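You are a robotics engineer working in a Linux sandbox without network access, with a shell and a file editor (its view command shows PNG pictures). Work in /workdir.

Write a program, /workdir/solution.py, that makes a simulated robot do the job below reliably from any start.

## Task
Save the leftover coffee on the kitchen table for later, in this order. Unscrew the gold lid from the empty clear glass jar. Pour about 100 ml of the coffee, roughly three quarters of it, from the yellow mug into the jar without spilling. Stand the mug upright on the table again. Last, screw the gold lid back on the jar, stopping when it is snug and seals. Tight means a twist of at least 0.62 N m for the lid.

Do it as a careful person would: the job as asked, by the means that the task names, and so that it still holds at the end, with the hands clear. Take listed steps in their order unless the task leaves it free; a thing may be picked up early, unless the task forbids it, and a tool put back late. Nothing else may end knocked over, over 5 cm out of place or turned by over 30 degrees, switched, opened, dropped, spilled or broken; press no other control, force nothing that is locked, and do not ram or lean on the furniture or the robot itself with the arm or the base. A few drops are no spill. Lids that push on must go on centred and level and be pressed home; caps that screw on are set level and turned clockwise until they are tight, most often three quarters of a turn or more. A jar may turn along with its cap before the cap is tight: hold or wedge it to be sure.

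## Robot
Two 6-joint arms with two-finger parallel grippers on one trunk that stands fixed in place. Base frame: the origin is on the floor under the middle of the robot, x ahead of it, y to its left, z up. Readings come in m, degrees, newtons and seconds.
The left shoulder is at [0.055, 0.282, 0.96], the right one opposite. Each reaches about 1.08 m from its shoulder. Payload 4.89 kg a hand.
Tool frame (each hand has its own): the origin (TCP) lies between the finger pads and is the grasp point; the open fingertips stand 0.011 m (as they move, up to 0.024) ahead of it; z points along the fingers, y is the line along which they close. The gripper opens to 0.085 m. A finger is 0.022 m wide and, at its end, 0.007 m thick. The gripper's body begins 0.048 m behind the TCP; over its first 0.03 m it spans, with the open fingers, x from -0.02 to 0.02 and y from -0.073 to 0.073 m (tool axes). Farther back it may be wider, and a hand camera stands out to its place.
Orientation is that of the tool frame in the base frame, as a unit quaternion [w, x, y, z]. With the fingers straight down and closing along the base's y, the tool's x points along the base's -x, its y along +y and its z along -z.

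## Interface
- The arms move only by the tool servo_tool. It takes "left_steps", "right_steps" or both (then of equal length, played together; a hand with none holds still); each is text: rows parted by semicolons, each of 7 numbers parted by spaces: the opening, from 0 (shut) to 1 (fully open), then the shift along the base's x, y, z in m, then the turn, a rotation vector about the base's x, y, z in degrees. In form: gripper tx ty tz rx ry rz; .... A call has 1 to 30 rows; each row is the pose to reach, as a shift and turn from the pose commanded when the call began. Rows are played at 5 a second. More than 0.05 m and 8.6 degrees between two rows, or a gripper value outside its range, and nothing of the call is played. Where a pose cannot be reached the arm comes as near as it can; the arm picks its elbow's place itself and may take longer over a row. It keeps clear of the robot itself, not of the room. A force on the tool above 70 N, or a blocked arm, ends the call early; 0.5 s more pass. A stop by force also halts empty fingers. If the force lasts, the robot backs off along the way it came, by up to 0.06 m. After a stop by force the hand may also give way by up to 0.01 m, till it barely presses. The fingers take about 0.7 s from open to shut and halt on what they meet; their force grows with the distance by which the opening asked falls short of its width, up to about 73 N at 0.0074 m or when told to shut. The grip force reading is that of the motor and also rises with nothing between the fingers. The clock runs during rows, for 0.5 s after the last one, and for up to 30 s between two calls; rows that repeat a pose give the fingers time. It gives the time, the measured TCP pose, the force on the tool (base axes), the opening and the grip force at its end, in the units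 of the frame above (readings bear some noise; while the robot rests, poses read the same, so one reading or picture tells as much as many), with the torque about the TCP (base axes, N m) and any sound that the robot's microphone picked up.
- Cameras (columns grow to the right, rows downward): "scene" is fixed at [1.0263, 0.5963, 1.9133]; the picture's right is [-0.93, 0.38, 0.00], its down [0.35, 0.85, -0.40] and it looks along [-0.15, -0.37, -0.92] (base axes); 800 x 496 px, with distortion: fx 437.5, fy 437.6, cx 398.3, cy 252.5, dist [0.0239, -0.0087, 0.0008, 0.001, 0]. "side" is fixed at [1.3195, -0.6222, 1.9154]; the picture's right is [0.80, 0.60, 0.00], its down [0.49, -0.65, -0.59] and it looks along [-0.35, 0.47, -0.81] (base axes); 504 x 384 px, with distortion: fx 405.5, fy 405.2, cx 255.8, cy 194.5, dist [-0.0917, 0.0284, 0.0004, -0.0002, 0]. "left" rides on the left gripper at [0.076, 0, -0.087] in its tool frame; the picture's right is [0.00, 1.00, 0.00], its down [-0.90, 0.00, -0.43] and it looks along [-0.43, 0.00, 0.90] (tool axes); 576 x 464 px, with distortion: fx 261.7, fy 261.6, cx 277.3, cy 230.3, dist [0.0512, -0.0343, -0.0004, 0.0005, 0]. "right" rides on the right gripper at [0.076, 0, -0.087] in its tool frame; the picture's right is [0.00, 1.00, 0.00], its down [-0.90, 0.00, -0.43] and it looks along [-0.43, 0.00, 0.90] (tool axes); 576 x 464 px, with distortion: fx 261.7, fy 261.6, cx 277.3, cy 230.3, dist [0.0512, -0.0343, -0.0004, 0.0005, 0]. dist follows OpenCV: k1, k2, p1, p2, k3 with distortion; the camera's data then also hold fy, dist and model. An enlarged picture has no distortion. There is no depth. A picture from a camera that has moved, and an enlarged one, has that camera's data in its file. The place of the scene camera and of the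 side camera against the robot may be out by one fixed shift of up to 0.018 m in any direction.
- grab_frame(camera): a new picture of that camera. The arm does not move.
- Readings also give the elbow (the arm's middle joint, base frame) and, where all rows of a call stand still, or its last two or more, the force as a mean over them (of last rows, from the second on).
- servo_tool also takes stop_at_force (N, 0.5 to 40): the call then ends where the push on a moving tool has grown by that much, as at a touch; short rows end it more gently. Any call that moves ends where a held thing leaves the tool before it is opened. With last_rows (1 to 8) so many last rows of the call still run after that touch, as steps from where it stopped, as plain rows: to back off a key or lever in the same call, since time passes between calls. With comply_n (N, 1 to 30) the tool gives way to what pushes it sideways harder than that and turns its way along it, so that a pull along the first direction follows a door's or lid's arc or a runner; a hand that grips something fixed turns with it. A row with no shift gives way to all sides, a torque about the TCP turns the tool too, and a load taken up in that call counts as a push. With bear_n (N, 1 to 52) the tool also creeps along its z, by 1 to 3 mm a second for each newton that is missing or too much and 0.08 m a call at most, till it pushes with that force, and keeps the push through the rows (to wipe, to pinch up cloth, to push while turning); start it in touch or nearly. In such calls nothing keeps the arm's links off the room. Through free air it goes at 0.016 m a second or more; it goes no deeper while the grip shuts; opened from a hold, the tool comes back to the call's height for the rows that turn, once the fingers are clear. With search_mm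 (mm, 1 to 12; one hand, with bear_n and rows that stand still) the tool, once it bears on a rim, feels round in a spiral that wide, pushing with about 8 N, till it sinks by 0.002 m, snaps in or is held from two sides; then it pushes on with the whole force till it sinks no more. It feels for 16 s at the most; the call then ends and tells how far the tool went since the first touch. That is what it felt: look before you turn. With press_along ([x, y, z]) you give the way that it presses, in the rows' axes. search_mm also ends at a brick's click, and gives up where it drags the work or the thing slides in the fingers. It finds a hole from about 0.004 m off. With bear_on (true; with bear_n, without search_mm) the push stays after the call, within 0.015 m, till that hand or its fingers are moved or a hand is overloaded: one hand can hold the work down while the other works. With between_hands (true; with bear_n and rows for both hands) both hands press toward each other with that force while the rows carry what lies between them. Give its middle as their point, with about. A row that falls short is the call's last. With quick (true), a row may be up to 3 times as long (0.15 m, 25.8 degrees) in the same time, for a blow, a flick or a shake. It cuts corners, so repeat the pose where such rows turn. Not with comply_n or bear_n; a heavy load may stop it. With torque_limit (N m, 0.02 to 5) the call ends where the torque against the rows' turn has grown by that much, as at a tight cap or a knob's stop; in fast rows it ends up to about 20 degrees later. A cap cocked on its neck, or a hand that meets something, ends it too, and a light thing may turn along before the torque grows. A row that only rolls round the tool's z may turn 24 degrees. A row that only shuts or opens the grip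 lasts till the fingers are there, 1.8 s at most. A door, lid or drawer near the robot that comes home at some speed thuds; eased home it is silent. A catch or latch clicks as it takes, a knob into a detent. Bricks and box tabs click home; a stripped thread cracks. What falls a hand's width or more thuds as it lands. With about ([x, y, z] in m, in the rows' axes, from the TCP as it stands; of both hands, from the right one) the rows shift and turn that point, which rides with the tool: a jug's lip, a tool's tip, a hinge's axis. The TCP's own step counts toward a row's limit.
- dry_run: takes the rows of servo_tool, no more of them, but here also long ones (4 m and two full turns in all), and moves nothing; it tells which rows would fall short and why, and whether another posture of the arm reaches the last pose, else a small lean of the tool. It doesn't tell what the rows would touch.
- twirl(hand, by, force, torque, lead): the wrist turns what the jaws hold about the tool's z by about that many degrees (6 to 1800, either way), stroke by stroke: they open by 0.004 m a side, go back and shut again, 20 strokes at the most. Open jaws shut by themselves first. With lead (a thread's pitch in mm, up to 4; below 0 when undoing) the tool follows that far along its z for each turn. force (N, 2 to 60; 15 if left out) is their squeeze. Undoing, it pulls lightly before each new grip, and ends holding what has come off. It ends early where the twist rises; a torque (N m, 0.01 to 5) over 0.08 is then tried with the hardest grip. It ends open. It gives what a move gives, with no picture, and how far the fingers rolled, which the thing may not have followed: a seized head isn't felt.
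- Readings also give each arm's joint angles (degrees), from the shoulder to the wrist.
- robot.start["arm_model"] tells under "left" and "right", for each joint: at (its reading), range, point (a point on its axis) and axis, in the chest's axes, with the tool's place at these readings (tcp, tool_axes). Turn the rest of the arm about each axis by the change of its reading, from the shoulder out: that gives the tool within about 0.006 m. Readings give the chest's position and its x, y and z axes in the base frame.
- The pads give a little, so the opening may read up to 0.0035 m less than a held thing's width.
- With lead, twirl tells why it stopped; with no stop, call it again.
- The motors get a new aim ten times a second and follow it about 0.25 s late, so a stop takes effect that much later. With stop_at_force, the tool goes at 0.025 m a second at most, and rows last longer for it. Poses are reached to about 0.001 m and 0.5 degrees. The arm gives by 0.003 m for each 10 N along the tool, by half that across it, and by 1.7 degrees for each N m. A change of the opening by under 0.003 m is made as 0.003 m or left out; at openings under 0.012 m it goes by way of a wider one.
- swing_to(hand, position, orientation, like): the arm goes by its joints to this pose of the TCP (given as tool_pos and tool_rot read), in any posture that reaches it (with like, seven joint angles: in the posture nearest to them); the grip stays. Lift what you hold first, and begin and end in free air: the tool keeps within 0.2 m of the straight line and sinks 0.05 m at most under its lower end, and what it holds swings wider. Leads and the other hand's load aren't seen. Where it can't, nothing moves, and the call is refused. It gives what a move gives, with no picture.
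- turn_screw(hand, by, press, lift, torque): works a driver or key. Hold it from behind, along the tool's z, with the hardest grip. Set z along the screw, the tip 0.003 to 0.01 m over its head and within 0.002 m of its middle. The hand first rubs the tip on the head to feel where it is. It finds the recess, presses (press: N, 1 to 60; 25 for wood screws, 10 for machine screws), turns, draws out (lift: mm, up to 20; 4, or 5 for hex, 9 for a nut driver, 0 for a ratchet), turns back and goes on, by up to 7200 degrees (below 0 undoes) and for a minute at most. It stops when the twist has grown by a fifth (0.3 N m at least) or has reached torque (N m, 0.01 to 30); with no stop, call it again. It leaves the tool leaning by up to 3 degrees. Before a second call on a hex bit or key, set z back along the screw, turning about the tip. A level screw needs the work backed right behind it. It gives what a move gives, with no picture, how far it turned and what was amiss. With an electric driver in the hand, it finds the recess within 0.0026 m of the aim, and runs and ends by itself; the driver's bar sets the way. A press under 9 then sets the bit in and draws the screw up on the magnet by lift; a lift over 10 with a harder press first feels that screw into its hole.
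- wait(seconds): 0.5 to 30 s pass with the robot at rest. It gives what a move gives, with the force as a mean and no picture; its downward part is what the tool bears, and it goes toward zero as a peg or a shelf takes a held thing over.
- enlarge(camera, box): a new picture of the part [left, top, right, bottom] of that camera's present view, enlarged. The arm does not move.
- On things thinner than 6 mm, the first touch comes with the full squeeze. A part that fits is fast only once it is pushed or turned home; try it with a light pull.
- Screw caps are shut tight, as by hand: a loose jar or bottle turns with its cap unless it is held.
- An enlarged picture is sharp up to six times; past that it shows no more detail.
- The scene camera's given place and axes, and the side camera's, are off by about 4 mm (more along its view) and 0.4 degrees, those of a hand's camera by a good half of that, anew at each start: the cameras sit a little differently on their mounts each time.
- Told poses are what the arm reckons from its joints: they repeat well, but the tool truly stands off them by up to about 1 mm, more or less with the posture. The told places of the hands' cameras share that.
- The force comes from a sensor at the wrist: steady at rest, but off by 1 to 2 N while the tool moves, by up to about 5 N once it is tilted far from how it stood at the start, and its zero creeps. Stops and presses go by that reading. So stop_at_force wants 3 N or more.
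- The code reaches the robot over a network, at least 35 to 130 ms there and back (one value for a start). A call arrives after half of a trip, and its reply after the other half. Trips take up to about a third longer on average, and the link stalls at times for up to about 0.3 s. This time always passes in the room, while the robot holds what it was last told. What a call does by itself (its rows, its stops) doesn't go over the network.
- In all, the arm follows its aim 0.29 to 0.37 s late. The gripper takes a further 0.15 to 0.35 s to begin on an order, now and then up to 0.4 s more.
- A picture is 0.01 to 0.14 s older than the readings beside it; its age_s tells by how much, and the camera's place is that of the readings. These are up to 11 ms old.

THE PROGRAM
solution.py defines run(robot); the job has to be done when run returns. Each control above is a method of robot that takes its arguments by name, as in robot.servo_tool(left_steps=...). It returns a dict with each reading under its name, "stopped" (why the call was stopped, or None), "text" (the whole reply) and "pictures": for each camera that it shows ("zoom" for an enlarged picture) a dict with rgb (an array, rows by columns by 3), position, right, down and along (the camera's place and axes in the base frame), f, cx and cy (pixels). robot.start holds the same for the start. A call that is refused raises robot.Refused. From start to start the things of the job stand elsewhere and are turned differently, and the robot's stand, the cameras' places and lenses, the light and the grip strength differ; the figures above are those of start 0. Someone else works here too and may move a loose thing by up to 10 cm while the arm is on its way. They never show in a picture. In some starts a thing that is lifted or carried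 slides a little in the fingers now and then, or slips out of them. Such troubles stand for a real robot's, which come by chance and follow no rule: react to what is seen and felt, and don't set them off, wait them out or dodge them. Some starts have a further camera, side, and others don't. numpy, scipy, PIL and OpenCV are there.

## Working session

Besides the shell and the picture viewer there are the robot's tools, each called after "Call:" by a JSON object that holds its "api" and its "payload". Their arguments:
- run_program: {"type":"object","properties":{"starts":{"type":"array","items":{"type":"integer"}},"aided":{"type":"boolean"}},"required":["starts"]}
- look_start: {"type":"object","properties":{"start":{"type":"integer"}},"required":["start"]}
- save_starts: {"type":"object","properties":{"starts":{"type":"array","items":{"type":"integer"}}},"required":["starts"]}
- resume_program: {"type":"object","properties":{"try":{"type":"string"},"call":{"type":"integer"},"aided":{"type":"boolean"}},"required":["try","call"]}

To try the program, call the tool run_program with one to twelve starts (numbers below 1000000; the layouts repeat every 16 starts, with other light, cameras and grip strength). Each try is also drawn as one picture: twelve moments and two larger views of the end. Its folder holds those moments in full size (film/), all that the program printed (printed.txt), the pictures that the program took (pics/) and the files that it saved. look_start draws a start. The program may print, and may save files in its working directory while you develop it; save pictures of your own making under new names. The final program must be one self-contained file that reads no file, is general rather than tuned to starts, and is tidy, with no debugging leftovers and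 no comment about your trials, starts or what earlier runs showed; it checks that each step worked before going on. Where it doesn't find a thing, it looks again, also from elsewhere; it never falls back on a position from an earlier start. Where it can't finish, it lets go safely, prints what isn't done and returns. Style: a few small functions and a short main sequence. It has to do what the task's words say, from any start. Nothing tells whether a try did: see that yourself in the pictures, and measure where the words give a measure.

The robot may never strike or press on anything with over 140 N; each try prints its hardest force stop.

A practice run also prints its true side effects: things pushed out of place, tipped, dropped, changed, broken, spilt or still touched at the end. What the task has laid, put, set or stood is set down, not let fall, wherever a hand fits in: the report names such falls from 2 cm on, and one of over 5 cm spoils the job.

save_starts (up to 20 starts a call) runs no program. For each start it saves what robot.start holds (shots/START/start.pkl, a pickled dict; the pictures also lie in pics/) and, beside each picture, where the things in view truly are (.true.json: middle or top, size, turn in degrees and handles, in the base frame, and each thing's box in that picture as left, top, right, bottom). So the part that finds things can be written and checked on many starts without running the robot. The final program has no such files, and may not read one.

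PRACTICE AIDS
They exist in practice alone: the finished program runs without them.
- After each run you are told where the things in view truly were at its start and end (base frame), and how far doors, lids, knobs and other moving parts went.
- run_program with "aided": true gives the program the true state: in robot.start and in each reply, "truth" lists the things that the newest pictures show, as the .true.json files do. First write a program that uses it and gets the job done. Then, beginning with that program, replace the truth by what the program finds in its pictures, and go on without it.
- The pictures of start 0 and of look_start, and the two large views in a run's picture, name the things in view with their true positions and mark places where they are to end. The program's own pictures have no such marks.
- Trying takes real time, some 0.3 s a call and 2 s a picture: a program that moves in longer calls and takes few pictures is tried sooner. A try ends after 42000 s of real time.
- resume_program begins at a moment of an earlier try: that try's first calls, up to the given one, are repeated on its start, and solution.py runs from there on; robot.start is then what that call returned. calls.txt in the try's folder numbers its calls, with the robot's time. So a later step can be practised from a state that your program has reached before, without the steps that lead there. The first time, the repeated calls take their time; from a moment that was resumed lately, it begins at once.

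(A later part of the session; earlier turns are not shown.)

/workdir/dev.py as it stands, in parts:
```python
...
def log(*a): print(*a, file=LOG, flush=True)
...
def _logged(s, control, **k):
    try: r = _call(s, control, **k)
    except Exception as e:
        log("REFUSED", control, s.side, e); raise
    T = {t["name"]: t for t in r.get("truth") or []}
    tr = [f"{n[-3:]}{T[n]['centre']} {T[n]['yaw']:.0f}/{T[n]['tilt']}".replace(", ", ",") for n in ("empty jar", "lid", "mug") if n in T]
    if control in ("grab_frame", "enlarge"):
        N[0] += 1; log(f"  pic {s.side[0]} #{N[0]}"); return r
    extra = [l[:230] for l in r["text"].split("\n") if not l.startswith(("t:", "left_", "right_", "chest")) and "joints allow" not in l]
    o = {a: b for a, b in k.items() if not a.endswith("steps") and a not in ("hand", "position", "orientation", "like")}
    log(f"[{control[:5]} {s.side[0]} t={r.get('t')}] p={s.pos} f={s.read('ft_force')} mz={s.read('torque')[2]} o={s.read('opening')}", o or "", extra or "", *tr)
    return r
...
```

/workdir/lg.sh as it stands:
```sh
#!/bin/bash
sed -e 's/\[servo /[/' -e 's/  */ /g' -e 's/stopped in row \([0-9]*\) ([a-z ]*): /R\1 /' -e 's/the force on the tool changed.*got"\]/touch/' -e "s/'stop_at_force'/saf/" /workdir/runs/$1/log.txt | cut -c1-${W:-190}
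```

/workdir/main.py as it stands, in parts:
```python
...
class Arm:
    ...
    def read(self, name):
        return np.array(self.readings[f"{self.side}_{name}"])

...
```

View /workdir/runs/023_start40/film.png

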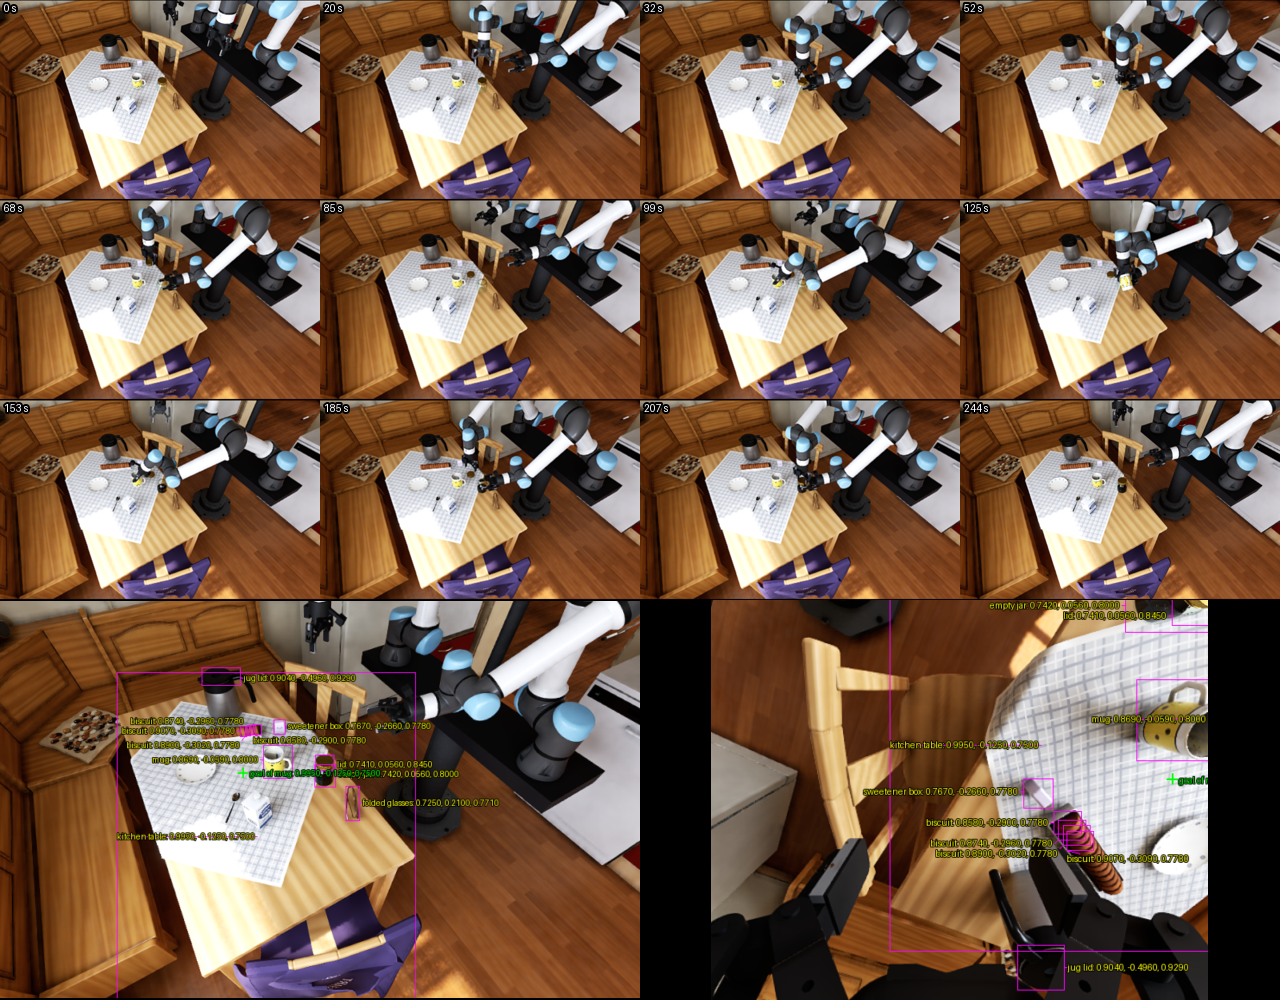

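```bash
cd /workdir && grep -c "" runs/023_start*/log.txt | tr '\n' ' '; echo; grep -E "None|REFUSED|out of reach|stopped in" runs/023_start*/log.txt | grep -v -E "torque grew|force on the tool changed" | sed -e 's/  */ /g' | cut -c1-260 | head -30; echo; W=200 ./lg.sh 023_start40 | sed -n '/== lay_lid/,/== seat_lid/p' | grep -v find_fingers | cut -c1-200; ls runs/023_start40 runs/023_start40/pics | head -60
```

```text
runs/023_start36/log.txt:183 runs/023_start37/log.txt:178 runs/023_start38/log.txt:185 runs/023_start39/log.txt:187 runs/023_start40/log.txt:183 runs/023_start41/log.txt:178 runs/023_start43/log.txt:187 runs/023_start44/log.txt:182 runs/023_start45/log.txt:185 runs/023_start46/log.txt:183 runs/023_start47/log.txt:186 runs/023_start48/log.txt:186 
runs/023_start45/log.txt:REFUSED swing_to left it found no way there; nothing moved

== lay_lid
[r t=65.6] p=[0.7413 0.0554 0.8929] f=[-0.2 0. 0.2] mz=-0.01 o=0.0626 jar[0.742,0.055,0.8] -4/1 lid[0.741,0.056,0.878] -5/1 mug[0.87,-0.058,0.8] 130/0
[r t=68.0] p=[ 0.7418 -0.1244 0.8926] f=[ 0.2 -0.1 0.5] mz=0.01 o=0.0626 jar[0.742,0.055,0.8] -4/1 lid[0.742,-0.124,0.878] -10/1 mug[0.87,-0.058,0.8] 130/0
[r t=70.1] p=[ 0.7422 -0.1239 0.7938] f=[-0.1 -0.4 0. ] mz=0.02 o=0.0626 jar[0.742,0.055,0.8] -4/1 lid[0.742,-0.124,0.779] -11/1 mug[0.87,-0.058,0.8] 130/0
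[r t=72.7] p=[ 0.742 -0.1237 0.7734] f=[0.1 0.7 1.4] mz=-0.01 o=0.0626 {saf: 4} ["R10 touch jar[0.742,0.055,0.8] -4/1 lid[0.742,-0.123,0.758] -11/1 mug[0.87,-0.058,0.8] 130/0
[r t=74.3] p=[ 0.7415 -0.1245 0.7733] f=[ 0.2 -0.2 0.3] mz=0.01 o=0.0853 jar[0.742,0.055,0.8] -4/1 lid[0.741,-0.124,0.759] -11/0 mug[0.87,-0.058,0.8] 130/0
[r t=75.8] p=[ 0.7407 -0.1237 0.8733] f=[-0.1 -0.7 -0.2] mz=-0.02 o=0.0853 jar[0.742,0.055,0.8] -4/1 lid[0.741,-0.124,0.759] -11/0 mug[0.87,-0.058,0.8] 130/0
[swing r t=79.8] p=[ 0.5795 -0.2598 1.0799] f=[-1.7 0.4 0.9] mz=-0.1 o=0.0853 jar[0.742,0.055,0.8] -4/1 lid[0.741,-0.124,0.759] -11/0 mug[0.87,-0.058,0.8] 130/0
[l t=81.3] p=[0.7392 0.0563 0.8102] f=[ 1.1 -0.4 2.2] mz=-0.04 o=0.0853 jar[0.742,0.056,0.8] -4/1 lid[0.741,-0.124,0.759] -11/0 mug[0.87,-0.058,0.8] 130/0
[l t=83.2] p=[0.5888 0.1063 0.842 ] f=[ 1.2 -0.1 2.4] mz=-0.09 o=0.0853 jar[0.742,0.056,0.8] -4/1 lid[0.741,-0.124,0.759] -11/0 mug[0.87,-0.058,0.8] 130/0
[l t=85.0] p=[0.5881 0.1059 1.0015] f=[1. 0. 2.2] mz=-0.1 o=0.0853 jar[0.742,0.056,0.8] -4/1 lid[0.741,-0.124,0.759] -11/0 mug[0.87,-0.058,0.8] 130/0
[swing l t=89.0] p=[0.5805 0.2601 1.0799] f=[0.4 0.7 0.6] mz=-0.05 o=0.0853 jar[0.742,0.056,0.8] -4/1 lid[0.741,-0.124,0.759] -11/0 mug[0.87,-0.058,0.8] 130/0
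== take_mug
[l t=92.7] p=[ 0.862 -0.0438 0.9609] f=[0.5 0.5 0.3] mz=-0.04 o=0.0853 jar[0.742,0.056,0.8] -4/1 lid[0.741,-0.124,0.759] -11/0 mug[0.87,-0.058,0.8] 130/0
 pic l #10
 find_circle coffee [ 0.8803 -0.0698 0.791 ] 0.88
 find_handle 128
[l t=95.2] p=[ 0.8679 -0.055 0.8819] f=[0. 1.6 0.9] mz=-0.09 o=0.0853 jar[0.742,0.056,0.8] -4/1 lid[0.741,-0.124,0.759] -11/0 mug[0.87,-0.058,0.8] 130/0
 pic l #11
 find_circle coffee [ 0.8802 -0.0699 0.7906] 0.8
[l t=98.7] p=[ 0.8805 -0.0697 0.8229] f=[0.6 1.4 1. ] mz=-0.11 o=0.0853 {saf: 8} jar[0.742,0.056,0.8] -4/1 lid[0.741,-0.124,0.759] -11/0 mug[0.87,-0.058,0.8] 130/0
[l t=100.9] p=[ 0.8802 -0.0698 0.823 ] f=[0.5 1.4 1.7] mz=-0.13 o=0.0731 jar[0.742,0.056,0.8] -4/1 lid[0.741,-0.124,0.759] -11/0 mug[0.87,-0.058,0.8] 130/0
[l t=103.8] p=[ 0.8807 -0.0695 0.9529] f=[ 0.3 1.1 -3.1] mz=-0.08 o=0.0731 jar[0.742,0.056,0.8] -4/1 lid[0.741,-0.124,0.759] -11/0 mug[0.871,-0.058,0.93] 130/0
 pic l #12
 find_circle rim [ 0.8811 -0.0685 0.9773] 0.44
 find_circle coffee [ 0.8807 -0.0693 0.9217] 0.71
 HELD ml=127.5 pitch=55.5 rim=[ 0.0135 -0.0009 -0.0203]
== hold_jar
[l t=109.7] p=[0.7564 0.1409 0.9947] f=[ 1. -0.4 -3.4] mz=0.02 o=0.0731 jar[0.742,0.056,0.8] -4/1 lid[0.741,-0.124,0.759] -11/0 mug[0.761,0.168,0.988] 82/42
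 pic l #13
 find_circle ring [0.7416 0.0564 0.829 ] 0.93
[r t=113.2] p=[0.5692 0.0418 0.9496] f=[-2.3 0.2 1.3] mz=-0.05 o=0.0853 jar[0.742,0.056,0.8] -4/1 lid[0.741,-0.124,0.759] -11/0 mug[0.761,0.168,0.988] 83/42
[r t=115.1] p=[0.6739 0.0512 0.8251] f=[-2.3 0.4 1.3] mz=-0.08 o=0.0853 jar[0.742,0.056,0.8] -4/1 lid[0.741,-0.124,0.759] -11/0 mug[0.761,0.168,0.988] 83/42
 pic l #14
 find_circle ring [0.7418 0.056 0.829 ] 0.94
[r t=118.6] p=[0.7394 0.0562 0.8097] f=[-2.8 0.4 1.1] mz=-0.08 o=0.0853 {saf: 8} jar[0.742,0.056,0.8] -4/1 lid[0.741,-0.124,0.759] -11/0 mug[0.761,0.168,0.988] 83/42
[r t=120.9] p=[0.7392 0.0563 0.8095] f=[-3.1 0.3 1.3] mz=-0.08 o=0.0728 jar[0.742,0.056,0.8] -4/1 lid[0.741,-0.124,0.759] -11/0 mug[0.761,0.168,0.988] 83/42
[r t=122.3] p=[0.7391 0.0561 0.8276] f=[-2. 1. -0.9] mz=-0.17 o=0.0728 jar[0.743,0.056,0.818] -4/1 lid[0.741,-0.124,0.759] -11/0 mug[0.761,0.168,0.988] 83/42
 pic l #15
 find_circle ring [0.742 0.0567 0.847 ] 0.96
== tip_out
[l t=125.3] p=[0.7497 0.1046 0.9115] f=[ 0.8 -0.3 -3. ] mz=0.04 o=0.0731 jar[0.743,0.056,0.818] -4/1 lid[0.741,-0.124,0.759] -11/0 mug[0.754,0.132,0.909] 83/51
[l t=128.9] p=[0.7492 0.1048 0.9116] f=[ 0.7 -0.3 -2.7] mz=0.03 o=0.0731 jar[0.743,0.056,0.818] -4/1 lid[0.741,-0.124,0.759] -11/0 mug[0.753,0.132,0.909] 83/52
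[l t=131.0] p=[0.7569 0.1409 0.9945] f=[ 0.9 0. -3.1] mz=0.01 o=0.0731 jar[0.743,0.056,0.818] -4/1 lid[0.741,-0.124,0.759] -11/0 mug[0.761,0.168,0.988] 82/43
[r t=131.8] p=[0.7391 0.0561 0.8278] f=[-2.4 1. -1.9] mz=-0.18 o=0.0728 jar[0.743,0.056,0.818] -4/1 lid[0.741,-0.124,0.759] -11/0 mug[0.761,0.167,0.988] 82/43
[r t=134.3] p=[0.7393 0.0567 0.8097] f=[-2.4 0.4 0.6] mz=-0.08 o=0.0728 {saf: 4} ["R9 touch jar[0.743,0.057,0.8] -4/1 lid[0.741,-0.124,0.759] -11/0 mug[0.761,0.167,0.988] 82/43
[r t=135.7] p=[0.7389 0.0563 0.8097] f=[-2.5 0.5 1.2] mz=-0.08 o=0.0853 jar[0.742,0.056,0.8] -4/1 lid[0.741,-0.124,0.759] -11/0 mug[0.761,0.167,0.988] 82/43
[r t=137.6] p=[0.5809 0.0424 0.8403] f=[-2.1 0.8 1.1] mz=-0.12 o=0.0853 jar[0.742,0.056,0.8] -4/1 lid[0.741,-0.124,0.759] -11/0 mug[0.761,0.167,0.988] 82/43
 pic r #16
 jar_ml 104.5 0.73
[r t=139.6] p=[0.5804 0.0432 1.0011] f=[-2. 1.2 0.6] mz=-0.2 o=0.0853 jar[0.742,0.056,0.8] -4/1 lid[0.741,-0.124,0.759] -11/0 mug[0.761,0.167,0.988] 82/43
[swing r t=144.2] p=[ 0.5803 -0.2599 1.08 ] f=[-0.6 0.2 -0.2] mz=-0.06 o=0.0853 jar[0.742,0.056,0.8] -4/1 lid[0.741,-0.124,0.759] -11/0 mug[0.761,0.167,0.988] 82/43
[l t=147.5] p=[ 0.8797 -0.071 0.9522] f=[ 0.4 1.3 -1.8] mz=-0.11 o=0.0728 jar[0.742,0.056,0.8] -4/1 lid[0.741,-0.124,0.759] -11/0 mug[0.869,-0.059,0.929] 133/0
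 pic l #17
 find_circle rim [ 0.8796 -0.0699 0.9765] 0.41
 find_circle coffee [ 0.8797 -0.0704 0.8905] 0.42
 HELD ml=26.4 pitch=55.8 rim=[ 0.013 -0.0007 -0.0206]
[l t=151.0] p=[ 0.8797 -0.0706 0.9524] f=[ 0.8 1.6 -1.4] mz=-0.14 o=0.0728 jar[0.742,0.056,0.8] -4/1 lid[0.741,-0.124,0.759] -11/0 mug[0.869,-0.059,0.929] 133/0
[l t=153.2] p=[ 0.881 -0.0709 0.8429] f=[ 0.6 1.8 -2. ] mz=-0.12 o=0.0728 jar[0.742,0.056,0.8] -4/1 lid[0.741,-0.124,0.759] -11/0 mug[0.87,-0.059,0.819] 133/0
[l t=155.7] p=[ 0.8802 -0.0707 0.8233] f=[ 1. 0.9 -0.7] mz=-0.1 o=0.0728 {saf: 4} ["R9 touch jar[0.742,0.056,0.8] -4/1 lid[0.741,-0.124,0.759] -11/0 mug[0.869,-0.059,0.8] 133/0
[l t=157.1] p=[ 0.8802 -0.0707 0.8234] f=[0.7 0.8 0.9] mz=-0.09 o=0.0853 jar[0.742,0.056,0.8] -4/1 lid[0.741,-0.124,0.759] -11/0 mug[0.869,-0.059,0.8] 133/0
[l t=158.8] p=[ 0.8238 -0.001 0.909 ] f=[0.6 0.9 0.5] mz=-0.09 o=0.0853 jar[0.742,0.056,0.8] -4/1 lid[0.741,-0.124,0.759] -11/0 mug[0.869,-0.059,0.8] 133/0
[l t=160.0] p=[ 0.8625 -0.0443 0.9601] f=[0.2 0.7 0.6] mz=-0.05 o=0.0853 jar[0.742,0.056,0.8] -4/1 lid[0.741,-0.124,0.759] -11/0 mug[0.869,-0.059,0.8] 133/0
 pic l #18
 find_circle rim [ 0.8808 -0.0691 0.8465] 0.68
 find_circle coffee [ 0.8797 -0.0699 0.7804] 0.77
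[swing l t=164.5] p=[0.5796 0.2598 1.0798] f=[ 1.4 -0.2 2.3] mz=-0.04 o=0.0853 jar[0.742,0.056,0.8] -4/1 lid[0.741,-0.124,0.759] -11/0 mug[0.869,-0.059,0.8] 133/0
== hold_jar
[r t=166.9] p=[0.7237 0.0315 0.9603] f=[-0.2 -0.3 0.1] mz=-0.01 o=0.0853 jar[0.742,0.056,0.8] -4/1 lid[0.741,-0.124,0.759] -11/0 mug[0.869,-0.059,0.8] 133/0
 pic r #19
 find_circle ring [0.7421 0.0561 0.829 ] 0.89
[l t=169.6] p=[0.5779 0.1095 0.95 ] f=[0.4 0.5 2.7] mz=-0.12 o=0.0853 jar[0.742,0.056,0.8] -4/1 lid[0.741,-0.124,0.759] -11/0 mug[0.869,-0.059,0.8] 133/0
[l t=171.4] p=[0.6777 0.077 0.8247] f=[0.6 0.4 2.8] mz=-0.1 o=0.0853 jar[0.742,0.056,0.8] -4/1 lid[0.741,-0.124,0.759] -11/0 mug[0.869,-0.059,0.8] 133/0
 pic r #20
 find_circle ring [0.7421 0.0565 0.829 ] 0.91
[l t=175.0] p=[0.7387 0.0576 0.81 ] f=[0.8 0.2 2.2] mz=-0.09 o=0.0853 {saf: 8} jar[0.742,0.056,0.8] -4/1 lid[0.741,-0.124,0.759] -11/0 mug[0.869,-0.059,0.8] 133/0
[l t=176.7] p=[0.7387 0.0577 0.8102] f=[0.8 0.3 2.2] mz=-0.1 o=0.0711 jar[0.742,0.056,0.8] -3/1 lid[0.741,-0.124,0.759] -11/0 mug[0.869,-0.059,0.8] 133/0
== seat_lid
runs/023_start40:
calls.txt
film
film.png
log.txt
pics
printed.txt
solution.py

runs/023_start40/pics:
000_left.json
000_left.png
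000_right.json
000_right.png
000_scene.json
000_scene.png
000_side.json
000_side.png
004_right.json
004_right.png
006_right.json
006_right.png
008_right.json
008_right.png
011_right.json
011_right.png
013_right.json
013_right.png
015_right.json
015_right.png
019_right.json
019_right.png
024_right.json
024_right.png
027_right.json
027_right.png
067_left.json
067_left.png
069_left.json
069_left.png
074_left.json
074_left.png
077_left.json
077_left.png
080_left.json
080_left.png
085_left.json
085_left.png
095_right.json
095_right.png
100_left.json
100_left.png
108_left.json
108_left.png
112_right.json
112_right.png
115_right.json
115_right.png
120_right.json
120_right.png
```

```bash
cd /workdir && python - <<'E'
s=open('dev.py').read()
s=s.replace('''    if control in ("grab_frame", "enlarge"):''','''    for n, t in T.items():
        if n in ("empty jar", "lid", "mug", "biscuit") or "centre" not in t: continue
        if n in SEEN and np.linalg.norm(np.array(t["centre"]) - SEEN[n]) > 0.0015: log("     MOVED", n, SEEN[n], t["centre"]); del SEEN[n]
        SEEN.setdefault(n, np.array(t["centre"]))
    if control in ("grab_frame", "enlarge"):''').replace("N = [0]","N = [0]; SEEN = {}")
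open('dev.py','w').write(s)
E
cat main.py dev.py > solution.py
```

```text
(no output)
```

Call:
{"api": "run_program", "payload": {"starts": [40,1001,2018,3011,40004,50005,600006,700007,812345,98765,4242,31415], "aided": true}}

```text
start 40: the program ran to its end; ended at 257 s after 133 calls; force stops 0; side effects: none; picture: runs/024_start40/film.png
truly, at the start (base frame, m): empty jar middle [0.742, 0.054, 0.8], turned -6.0 degrees; mug middle [0.87, -0.058, 0.8], turned 130.0 degrees; kitchen table top [0.995, -0.125, 0.75], turned 180.0 degrees; sweetener box middle [0.765, -0.27, 0.778], turned 165.0 degrees; lid middle [0.741, 0.055, 0.845], turned -6.0 degrees; folded glasses middle [0.725, 0.21, 0.771], turned -118.0 degrees
truly, at the end (base frame, m): empty jar middle [0.742, 0.055, 0.799], turned -4.0 degrees; mug middle [0.871, -0.059, 0.8], turned 130.0 degrees; kitchen table top [0.995, -0.125, 0.75], turned 180.0 degrees; lid middle [0.742, 0.055, 0.844], turned 45.0 degrees; folded glasses middle [0.725, 0.21, 0.771], turned -118.0 degrees; sweetener box middle [0.765, -0.27, 0.778], turned 165.0 degrees; biscuit middle [0.858, -0.29, 0.778], turned 156.0 degrees; biscuit middle [0.874, -0.296, 0.778], turned 157.0 degrees; jug lid middle [0.904, -0.496, 0.929], turned to -0.0 degrees (shut 0.0, open 75.0); biscuit middle [0.89, -0.303, 0.778], turned 157.0 degrees; biscuit middle [0.906, -0.309, 0.778], turned 157.0 degrees
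truly, parts that move: jug lid turns from 0 (shut) to 75 (open) degrees: -0 at the start, -0 to -0 on the way, -0 at the end
The jar holds 101 ml of coffee.

start 1001: the program ran to its end; ended at 263 s after 129 calls; force stops 0; side effects: none; picture: runs/024_start1001/film.png
truly, at the start (base frame, m): empty jar middle [0.695, 0.093, 0.8], turned 80.0 degrees; mug middle [0.82, -0.008, 0.8], turned 130.0 degrees; kitchen table top [0.945, -0.075, 0.75], turned 180.0 degrees; sweetener box middle [0.715, -0.22, 0.778], turned 165.0 degrees; lid middle [0.694, 0.094, 0.845], turned 80.0 degrees; biscuit middle [0.807, -0.242, 0.778], turned 158.0 degrees; biscuit middle [0.823, -0.249, 0.778], turned 158.0 degrees; folded glasses middle [0.675, 0.26, 0.771], turned -118.0 degrees; jug lid middle [0.854, -0.446, 0.929], turned to -0.0 degrees (shut 0.0, open 75.0)
truly, at the end (base frame, m): empty jar middle [0.697, 0.102, 0.8], turned 85.0 degrees; mug middle [0.818, -0.009, 0.8], turned 131.0 degrees; kitchen table top [0.945, -0.075, 0.75], turned 180.0 degrees; lid middle [0.696, 0.103, 0.845], turned -176.0 degrees; folded glasses middle [0.675, 0.26, 0.771], turned -118.0 degrees; sweetener box middle [0.715, -0.22, 0.778], turned 165.0 degrees; jug lid middle [0.854, -0.446, 0.929], turned to -0.0 degrees (shut 0.0, open 75.0); biscuit middle [0.808, -0.24, 0.778], turned 157.0 degrees; biscuit middle [0.824, -0.246, 0.778], turned 157.0 degrees; biscuit middle [0.84, -0.253, 0.778], turned 157.0 degrees; biscuit middle [0.857, -0.259, 0.778], turned 157.0 degrees; thermal jug middle [0.837, -0.44, 0.84], turned 162.0 degrees; biscuit middle [0.873, -0.266, 0.778], turned 157.0 degrees; biscuit middle [0.889, -0.272, 0.778],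 turned 157.0 degrees; biscuit middle [0.905, -0.279, 0.778], turned 156.0 degrees
truly, parts that move: jug lid turns from 0 (shut) to 75 (open) degrees: -0 at the start, -0 to -0 on the way, -0 at the end
The jar holds 103 ml of coffee.

start 2018: the program ran to its end; ended at 250 s after 129 calls; force stops 0; side effects: none; picture: runs/024_start2018/film.png
truly, at the start (base frame, m): empty jar middle [0.795, 0.062, 0.8], turned 179.0 degrees; mug middle [0.87, -0.058, 0.8], turned 130.0 degrees; kitchen table top [0.995, -0.125, 0.75], turned 180.0 degrees; sweetener box middle [0.765, -0.27, 0.778], turned 165.0 degrees; folded glasses middle [0.725, 0.21, 0.771], turned -118.0 degrees; lid middle [0.795, 0.062, 0.845], turned 179.0 degrees; biscuit middle [0.857, -0.292, 0.778], turned 158.0 degrees; biscuit middle [0.873, -0.299, 0.778], turned 158.0 degrees; jug lid middle [0.904, -0.496, 0.929], turned to -0.0 degrees (shut 0.0, open 75.0); biscuit middle [0.889, -0.306, 0.778], turned 158.0 degrees
truly, at the end (base frame, m): empty jar middle [0.795, 0.063, 0.8], turned 179.0 degrees; mug middle [0.87, -0.058, 0.8], turned 129.0 degrees; kitchen table top [0.995, -0.125, 0.75], turned 180.0 degrees; lid middle [0.795, 0.063, 0.845], turned -76.0 degrees; folded glasses middle [0.725, 0.21, 0.771], turned -118.0 degrees; sweetener box middle [0.767, -0.268, 0.778], turned 161.0 degrees; biscuit middle [0.858, -0.29, 0.778], turned 156.0 degrees; biscuit middle [0.874, -0.296, 0.778], turned 157.0 degrees; jug lid middle [0.904, -0.496, 0.929], turned to -0.0 degrees (shut 0.0, open 75.0); milk carton middle [1.02, 0.1, 0.809], turned -155.0 degrees; biscuit middle [0.89, -0.303, 0.778], turned 157.0 degrees; biscuit middle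 [0.906, -0.309, 0.778], turned 157.0 degrees
truly, parts that move: jug lid turns from 0 (shut) to 75 (open) degrees: -0 at the start, -0 to -0 on the way, -0 at the end
The jar holds 99 ml of coffee.

start 3011: the program ran to its end; ended at 241 s after 124 calls; force stops 0; side effects: none; picture: runs/024_start3011/film.png
truly, at the start (base frame, m): empty jar middle [0.69, 0.09, 0.8], turned -90.0 degrees; mug middle [0.82, -0.008, 0.8], turned 130.0 degrees; kitchen table top [0.945, -0.075, 0.75], turned 180.0 degrees; lid middle [0.688, 0.091, 0.845], turned -90.0 degrees; folded glasses middle [0.675, 0.26, 0.771], turned -118.0 degrees
truly, at the end (base frame, m): empty jar middle [0.689, 0.093, 0.8], turned -90.0 degrees; mug middle [0.82, -0.009, 0.8], turned 131.0 degrees; kitchen table top [0.945, -0.075, 0.75], turned 180.0 degrees; lid middle [0.688, 0.094, 0.845], turned -90.0 degrees; folded glasses middle [0.675, 0.26, 0.771], turned -118.0 degrees; sweetener box middle [0.715, -0.219, 0.778], turned 165.0 degrees; jug lid middle [0.854, -0.446, 0.929], turned to -0.0 degrees (shut 0.0, open 75.0); biscuit middle [0.808, -0.239, 0.778], turned 156.0 degrees; biscuit middle [0.824, -0.245, 0.778], turned 156.0 degrees; biscuit middle [0.84, -0.252, 0.778], turned 156.0 degrees; biscuit middle [0.856, -0.259, 0.778], turned 156.0 degrees; thermal jug middle [0.837, -0.44, 0.84], turned 162.0 degrees; biscuit middle [0.872, -0.265, 0.778], turned 156.0 degrees; biscuit middle [0.889, -0.272, 0.778], turned 156.0 degrees; biscuit middle [0.905, -0.278, 0.778], turned 156.0 degrees
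truly, parts that move: jug lid turns from 0 (shut) to 75 (open) degrees: -0 at the start, -0 to -0 on the way, -0 at the end
The jar holds 100 ml of coffee.

start 40004: the program ran to its end; ended at 251 s after 129 calls; force stops 0; side effects: none; picture: runs/024_start40004/film.png
truly, at the start (base frame, m): empty jar middle [0.686, 0.097, 0.8], turned 172.0 degrees; mug middle [0.82, -0.008, 0.8], turned 130.0 degrees; kitchen table top [0.945, -0.075, 0.75], turned 180.0 degrees; jug lid middle [0.854, -0.446, 0.929], turned to -0.0 degrees (shut 0.0, open 75.0); lid middle [0.685, 0.098, 0.845], turned 172.0 degrees; sweetener box middle [0.715, -0.22, 0.778], turned 165.0 degrees; folded glasses middle [0.675, 0.26, 0.771], turned -118.0 degrees; biscuit middle [0.807, -0.242, 0.778], turned 158.0 degrees; biscuit middle [0.823, -0.249, 0.778], turned 158.0 degrees; thermal jug middle [0.837, -0.44, 0.84], turned 162.0 degrees; biscuit middle [0.839, -0.256, 0.778], turned 158.0 degrees; biscuit middle [0.855, -0.262, 0.778], turned 158.0 degrees; biscuit middle [0.872, -0.269, 0.778], turned 158.0 degrees; biscuit middle [0.888, -0.275, 0.778], turned 158.0 degrees; biscuit middle [0.904, -0.282, 0.778], turned 158.0 degrees; biscuit middle [0.92, -0.288, 0.778], turned 158.0 degrees
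truly, at the end (base frame, m): empty jar middle [0.686, 0.1, 0.799], turned 174.0 degrees; mug middle [0.819, -0.012, 0.8], turned 136.0 degrees; kitchen table top [0.945, -0.075, 0.75], turned 180.0 degrees; lid middle [0.686, 0.1, 0.844], turned -86.0 degrees; folded glasses middle [0.675, 0.26, 0.771], turned -118.0 degrees; sweetener box middle [0.715, -0.22, 0.778], turned 165.0 degrees; jug lid middle [0.854, -0.446, 0.929], turned to -0.0 degrees (shut 0.0, open 75.0); biscuit middle [0.808, -0.24, 0.778], turned 156.0 degrees; biscuit middle [0.824, -0.246, 0.778], turned 157.0 degrees; biscuit middle [0.84, -0.253, 0.778], turned 157.0 degrees; biscuit middle [0.856, -0.259, 0.778], turned 157.0 degrees; thermal jug middle [0.837, -0.44, 0.84], turned 162.0 degrees; biscuit middle [0.873, -0.266, 0.778], turned 156.0 degrees; biscuit middle [0.889, -0.272, 0.778], turned 156.0 degrees; biscuit middle [0.905, -0.279, 0.778], turned 156.0 degrees
truly, parts that move: jug lid turns from 0 (shut) to 75 (open) degrees: -0 at the start, -0 to -0 on the way, -0 at the end
The jar holds 98 ml of coffee.

start 50005: the program ran to its end; ended at 255 s after 129 calls; force stops 0; side effects: none; picture: runs/024_start50005/film.png
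truly, at the start (base frame, m): empty jar middle [0.747, 0.106, 0.8], turned -83.0 degrees; mug middle [0.87, -0.008, 0.8], turned 130.0 degrees; kitchen table top [0.995, -0.075, 0.75], turned 180.0 degrees; lid middle [0.746, 0.107, 0.845], turned -83.0 degrees; folded glasses middle [0.725, 0.26, 0.771], turned -118.0 degrees; sweetener box middle [0.765, -0.22, 0.778], turned 165.0 degrees
truly, at the end (base frame, m): empty jar middle [0.748, 0.106, 0.8], turned -85.0 degrees; mug middle [0.87, -0.009, 0.8], turned 130.0 degrees; kitchen table top [0.995, -0.075, 0.75], turned 180.0 degrees; lid middle [0.747, 0.107, 0.845], turned 19.0 degrees; folded glasses middle [0.725, 0.26, 0.771], turned -118.0 degrees; sweetener box middle [0.765, -0.22, 0.778], turned 165.0 degrees; jug lid middle [0.904, -0.446, 0.929], turned to -0.0 degrees (shut 0.0, open 75.0); biscuit middle [0.858, -0.24, 0.778], turned 156.0 degrees; biscuit middle [0.874, -0.246, 0.778], turned 157.0 degrees; biscuit middle [0.89, -0.253, 0.778], turned 157.0 degrees; biscuit middle [0.906, -0.259, 0.778], turned 157.0 degrees
truly, parts that move: jug lid turns from 0 (shut) to 75 (open) degrees: -0 at the start, -0 to -0 on the way, -0 at the end
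The jar holds 97 ml of coffee.

start 600006: the program ran to its end; ended at 274 s after 147 calls; force stops 0; side effects: none; picture: runs/024_start600006/film.png
truly, at the start (base frame, m): empty jar middle [0.818, 0.106, 0.8], turned -179.0 degrees; mug middle [0.92, -0.008, 0.8], turned 130.0 degrees; kitchen table top [1.045, -0.075, 0.75], turned 180.0 degrees; sweetener box middle [0.815, -0.22, 0.778], turned 165.0 degrees; lid middle [0.817, 0.107, 0.845], turned -179.0 degrees
truly, at the end (base frame, m): empty jar middle [0.78, 0.083, 0.8], turned -178.0 degrees; mug middle [0.911, -0.056, 0.8], turned 142.0 degrees; kitchen table top [1.045, -0.075, 0.75], turned 180.0 degrees; lid middle [0.779, 0.084, 0.845], turned -78.0 degrees; folded glasses middle [0.775, 0.26, 0.771], turned -118.0 degrees; sweetener box middle [0.815, -0.22, 0.778], turned 165.0 degrees; jug lid middle [0.954, -0.446, 0.929], turned to -0.0 degrees (shut 0.0, open 75.0); biscuit middle [0.908, -0.24, 0.778], turned 156.0 degrees
truly, parts that move: jug lid turns from 0 (shut) to 75 (open) degrees: -0 at the start, -0 to -0 on the way, -0 at the end
The jar holds 105 ml of coffee.

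start 700007: the program ran to its end; ended at 254 s after 129 calls; force stops 0; side effects: none; picture: runs/024_start700007/film.png
truly, at the start (base frame, m): empty jar middle [0.69, 0.097, 0.8], turned -3.0 degrees; mug middle [0.82, -0.008, 0.8], turned 130.0 degrees; kitchen table top [0.945, -0.075, 0.75], turned 180.0 degrees; lid middle [0.689, 0.097, 0.845], turned -3.0 degrees; sweetener box middle [0.715, -0.22, 0.778], turned 165.0 degrees; folded glasses middle [0.675, 0.26, 0.771], turned -118.0 degrees; biscuit middle [0.807, -0.242, 0.778], turned 158.0 degrees; biscuit middle [0.823, -0.249, 0.778], turned 158.0 degrees; biscuit middle [0.839, -0.256, 0.778], turned 158.0 degrees
truly, at the end (base frame, m): empty jar middle [0.69, 0.098, 0.8], turned -3.0 degrees; mug middle [0.82, -0.01, 0.8], turned 131.0 degrees; kitchen table top [0.945, -0.075, 0.75], turned 180.0 degrees; lid middle [0.69, 0.098, 0.845], turned 102.0 degrees; folded glasses middle [0.675, 0.26, 0.771], turned -118.0 degrees; sweetener box middle [0.715, -0.22, 0.778], turned 165.0 degrees; jug lid middle [0.854, -0.446, 0.929], turned to -0.0 degrees (shut 0.0, open 75.0); biscuit middle [0.808, -0.24, 0.778], turned 157.0 degrees; biscuit middle [0.824, -0.246, 0.778], turned 157.0 degrees; biscuit middle [0.84, -0.253, 0.778], turned 157.0 degrees; biscuit middle [0.856, -0.259, 0.778], turned 157.0 degrees; thermal jug middle [0.837, -0.44, 0.84], turned 162.0 degrees; biscuit middle [0.873, -0.266, 0.778], turned 157.0 degrees; biscuit middle [0.889, -0.272, 0.778], turned 156.0 degrees; biscuit middle [0.905, -0.279, 0.778], turned 156.0 degrees
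truly, parts that move: jug lid turns from 0 (shut) to 75 (open) degrees: -0 at the start, -0 to -0 on the way, -0 at the end
The jar holds 102 ml of coffee.

start 812345: the program ran to its end; ended at 260 s after 129 calls; force stops 0; side effects: none; picture: runs/024_start812345/film.png
truly, at the start (base frame, m): empty jar middle [0.695, 0.093, 0.8], turned 80.0 degrees; mug middle [0.82, -0.008, 0.8], turned 130.0 degrees; kitchen table top [0.945, -0.075, 0.75], turned -180.0 degrees; lid middle [0.694, 0.094, 0.845], turned 80.0 degrees; sweetener box middle [0.715, -0.22, 0.778], turned 165.0 degrees; folded glasses middle [0.675, 0.26, 0.771], turned -118.0 degrees
truly, at the end (base frame, m): empty jar middle [0.696, 0.099, 0.8], turned 81.0 degrees; mug middle [0.82, -0.009, 0.8], turned 131.0 degrees; kitchen table top [0.945, -0.075, 0.75], turned -180.0 degrees; lid middle [0.695, 0.1, 0.845], turned -177.0 degrees; folded glasses middle [0.675, 0.26, 0.771], turned -118.0 degrees; sweetener box middle [0.715, -0.22, 0.778], turned 165.0 degrees; jug lid middle [0.854, -0.446, 0.929], turned to -0.0 degrees (shut 0.0, open 75.0); biscuit middle [0.808, -0.239, 0.778], turned 156.0 degrees; biscuit middle [0.824, -0.246, 0.778], turned 157.0 degrees; biscuit middle [0.84, -0.252, 0.778], turned 157.0 degrees; biscuit middle [0.856, -0.259, 0.778], turned 157.0 degrees; thermal jug middle [0.837, -0.44, 0.84], turned 162.0 degrees; biscuit middle [0.873, -0.265, 0.778], turned 157.0 degrees; biscuit middle [0.889, -0.272, 0.778], turned 157.0 degrees; biscuit middle [0.905, -0.278, 0.778], turned 156.0 degrees
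truly, parts that move: jug lid turns from 0 (shut) to 75 (open) degrees: -0 at the start, -0 to -0 on the way, -0 at the end
The jar holds 104 ml of coffee.

start 98765: the program ran to its end; ended at 294 s after 158 calls; force stops 0; side effects: none; picture: runs/024_start98765/film.png
truly, at the start (base frame, m): empty jar middle [0.688, 0.1, 0.8], turned 76.0 degrees; mug middle [0.82, -0.008, 0.8], turned 130.0 degrees; kitchen table top [0.945, -0.075, 0.75], turned 180.0 degrees; lid middle [0.687, 0.101, 0.845], turned 76.0 degrees; sweetener box middle [0.715, -0.22, 0.778], turned 165.0 degrees; folded glasses middle [0.675, 0.26, 0.771], turned -118.0 degrees
truly, at the end (base frame, m): empty jar middle [0.689, 0.102, 0.8], turned 76.0 degrees; mug middle [0.831, -0.051, 0.8], turned 167.0 degrees; kitchen table top [0.945, -0.075, 0.75], turned 180.0 degrees; lid middle [0.688, 0.103, 0.845], turned -168.0 degrees; folded glasses middle [0.675, 0.26, 0.771], turned -118.0 degrees; sweetener box middle [0.715, -0.22, 0.778], turned 165.0 degrees; jug lid middle [0.854, -0.446, 0.929], turned to -0.0 degrees (shut 0.0, open 75.0); biscuit middle [0.808, -0.24, 0.778], turned 156.0 degrees; biscuit middle [0.824, -0.246, 0.778], turned 157.0 degrees; biscuit middle [0.84, -0.253, 0.778], turned 157.0 degrees; biscuit middle [0.856, -0.259, 0.778], turned 157.0 degrees; thermal jug middle [0.837, -0.44, 0.84], turned 162.0 degrees; biscuit middle [0.873, -0.266, 0.778], turned 157.0 degrees; biscuit middle [0.889, -0.272, 0.778], turned 157.0 degrees; biscuit middle [0.905, -0.279, 0.778], turned 157.0 degrees
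truly, parts that move: jug lid turns from 0 (shut) to 75 (open) degrees: -0 at the start, -0 to -0 on the way, -0 at the end
The jar holds 82 ml of coffee.
The jar holds 88 ml of coffee.

start 4242: the program ran to its end; ended at 122 s after 65 calls; force stops 0; side effects: none; picture: runs/024_start4242/film.png
truly, at the start (base frame, m): empty jar middle [0.795, 0.062, 0.8], turned 179.0 degrees; mug middle [0.87, -0.058, 0.8], turned 130.0 degrees; kitchen table top [0.995, -0.125, 0.75], turned 180.0 degrees; folded glasses middle [0.725, 0.21, 0.771], turned -118.0 degrees; lid middle [0.795, 0.062, 0.845], turned 179.0 degrees
truly, at the end (base frame, m): empty jar middle [0.796, 0.064, 0.8], turned 180.0 degrees; mug middle [0.871, -0.062, 0.8], turned 133.0 degrees; kitchen table top [0.995, -0.125, 0.75], turned 180.0 degrees; lid middle [0.774, -0.123, 0.759], turned 179.0 degrees; milk carton middle [1.02, 0.1, 0.809], turned -155.0 degrees; folded glasses middle [0.725, 0.21, 0.771], turned -118.0 degrees; teaspoon middle [1.085, 0.01, 0.756], turned -130.0 degrees; sweetener box middle [0.765, -0.27, 0.778], turned 165.0 degrees; biscuit middle [0.858, -0.29, 0.778], turned 156.0 degrees; biscuit middle [0.874, -0.296, 0.778], turned 156.0 degrees; biscuit middle [0.89, -0.303, 0.778], turned 156.0 degrees; tablecloth middle [1.061, -0.161, 0.74], its own corners [[1.066, 0.358, 0.751], [0.639, -0.157, 0.659], [1.07, -0.681, 0.751], [1.347, -0.161, 0.504]], 89% lying open; biscuit middle [0.906, -0.309, 0.778], turned 156.0 degrees; biscuit middle [0.923, -0.316, 0.778], turned 156.0 degrees; biscuit middle [0.939, -0.323, 0.778], turned 156.0 degrees; biscuit middle [0.955, -0.329, 0.778], turned 156.0 degrees
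truly, parts that move: jug lid turns from 0 (shut) to 75 (open) degrees: -0 at the start, -0 to -0 on the way, -0 at the end
Not done: pour, stand mug, close jar; the mug is not upright under the camera.

start 31415: the program ran to its end; ended at 260 s after 133 calls; force stops 0; side effects: none; picture: runs/024_start31415/film.png
truly, at the start (base frame, m): empty jar middle [0.69, 0.097, 0.8], turned -3.0 degrees; mug middle [0.82, -0.008, 0.8], turned 130.0 degrees; kitchen table top [0.945, -0.075, 0.75], turned 180.0 degrees; folded glasses middle [0.675, 0.26, 0.771], turned -118.0 degrees; lid middle [0.689, 0.097, 0.845], turned -3.0 degrees; sweetener box middle [0.715, -0.22, 0.778], turned 165.0 degrees; biscuit middle [0.807, -0.242, 0.778], turned 158.0 degrees
truly, at the end (base frame, m): empty jar middle [0.689, 0.099, 0.8], turned 0.0 degrees; mug middle [0.82, -0.01, 0.8], turned 131.0 degrees; kitchen table top [0.945, -0.075, 0.75], turned 180.0 degrees; lid middle [0.688, 0.099, 0.845], turned 78.0 degrees; folded glasses middle [0.675, 0.26, 0.771], turned -118.0 degrees; sweetener box middle [0.715, -0.22, 0.778], turned 165.0 degrees; jug lid middle [0.854, -0.446, 0.929], turned to -0.0 degrees (shut 0.0, open 75.0); biscuit middle [0.808, -0.24, 0.778], turned 156.0 degrees; biscuit middle [0.824, -0.246, 0.778], turned 156.0 degrees; biscuit middle [0.84, -0.253, 0.778], turned 156.0 degrees; biscuit middle [0.856, -0.259, 0.778], turned 157.0 degrees; thermal jug middle [0.837, -0.44, 0.84], turned 162.0 degrees; biscuit middle [0.873, -0.266, 0.778], turned 157.0 degrees; biscuit middle [0.889, -0.272, 0.778], turned 156.0 degrees; biscuit middle [0.905, -0.279, 0.778], turned 156.0 degrees
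truly, parts that move: jug lid turns from 0 (shut) to 75 (open) degrees: -0 at the start, -0 to -0 on the way, -0 at the end
The jar holds 100 ml of coffee.
```

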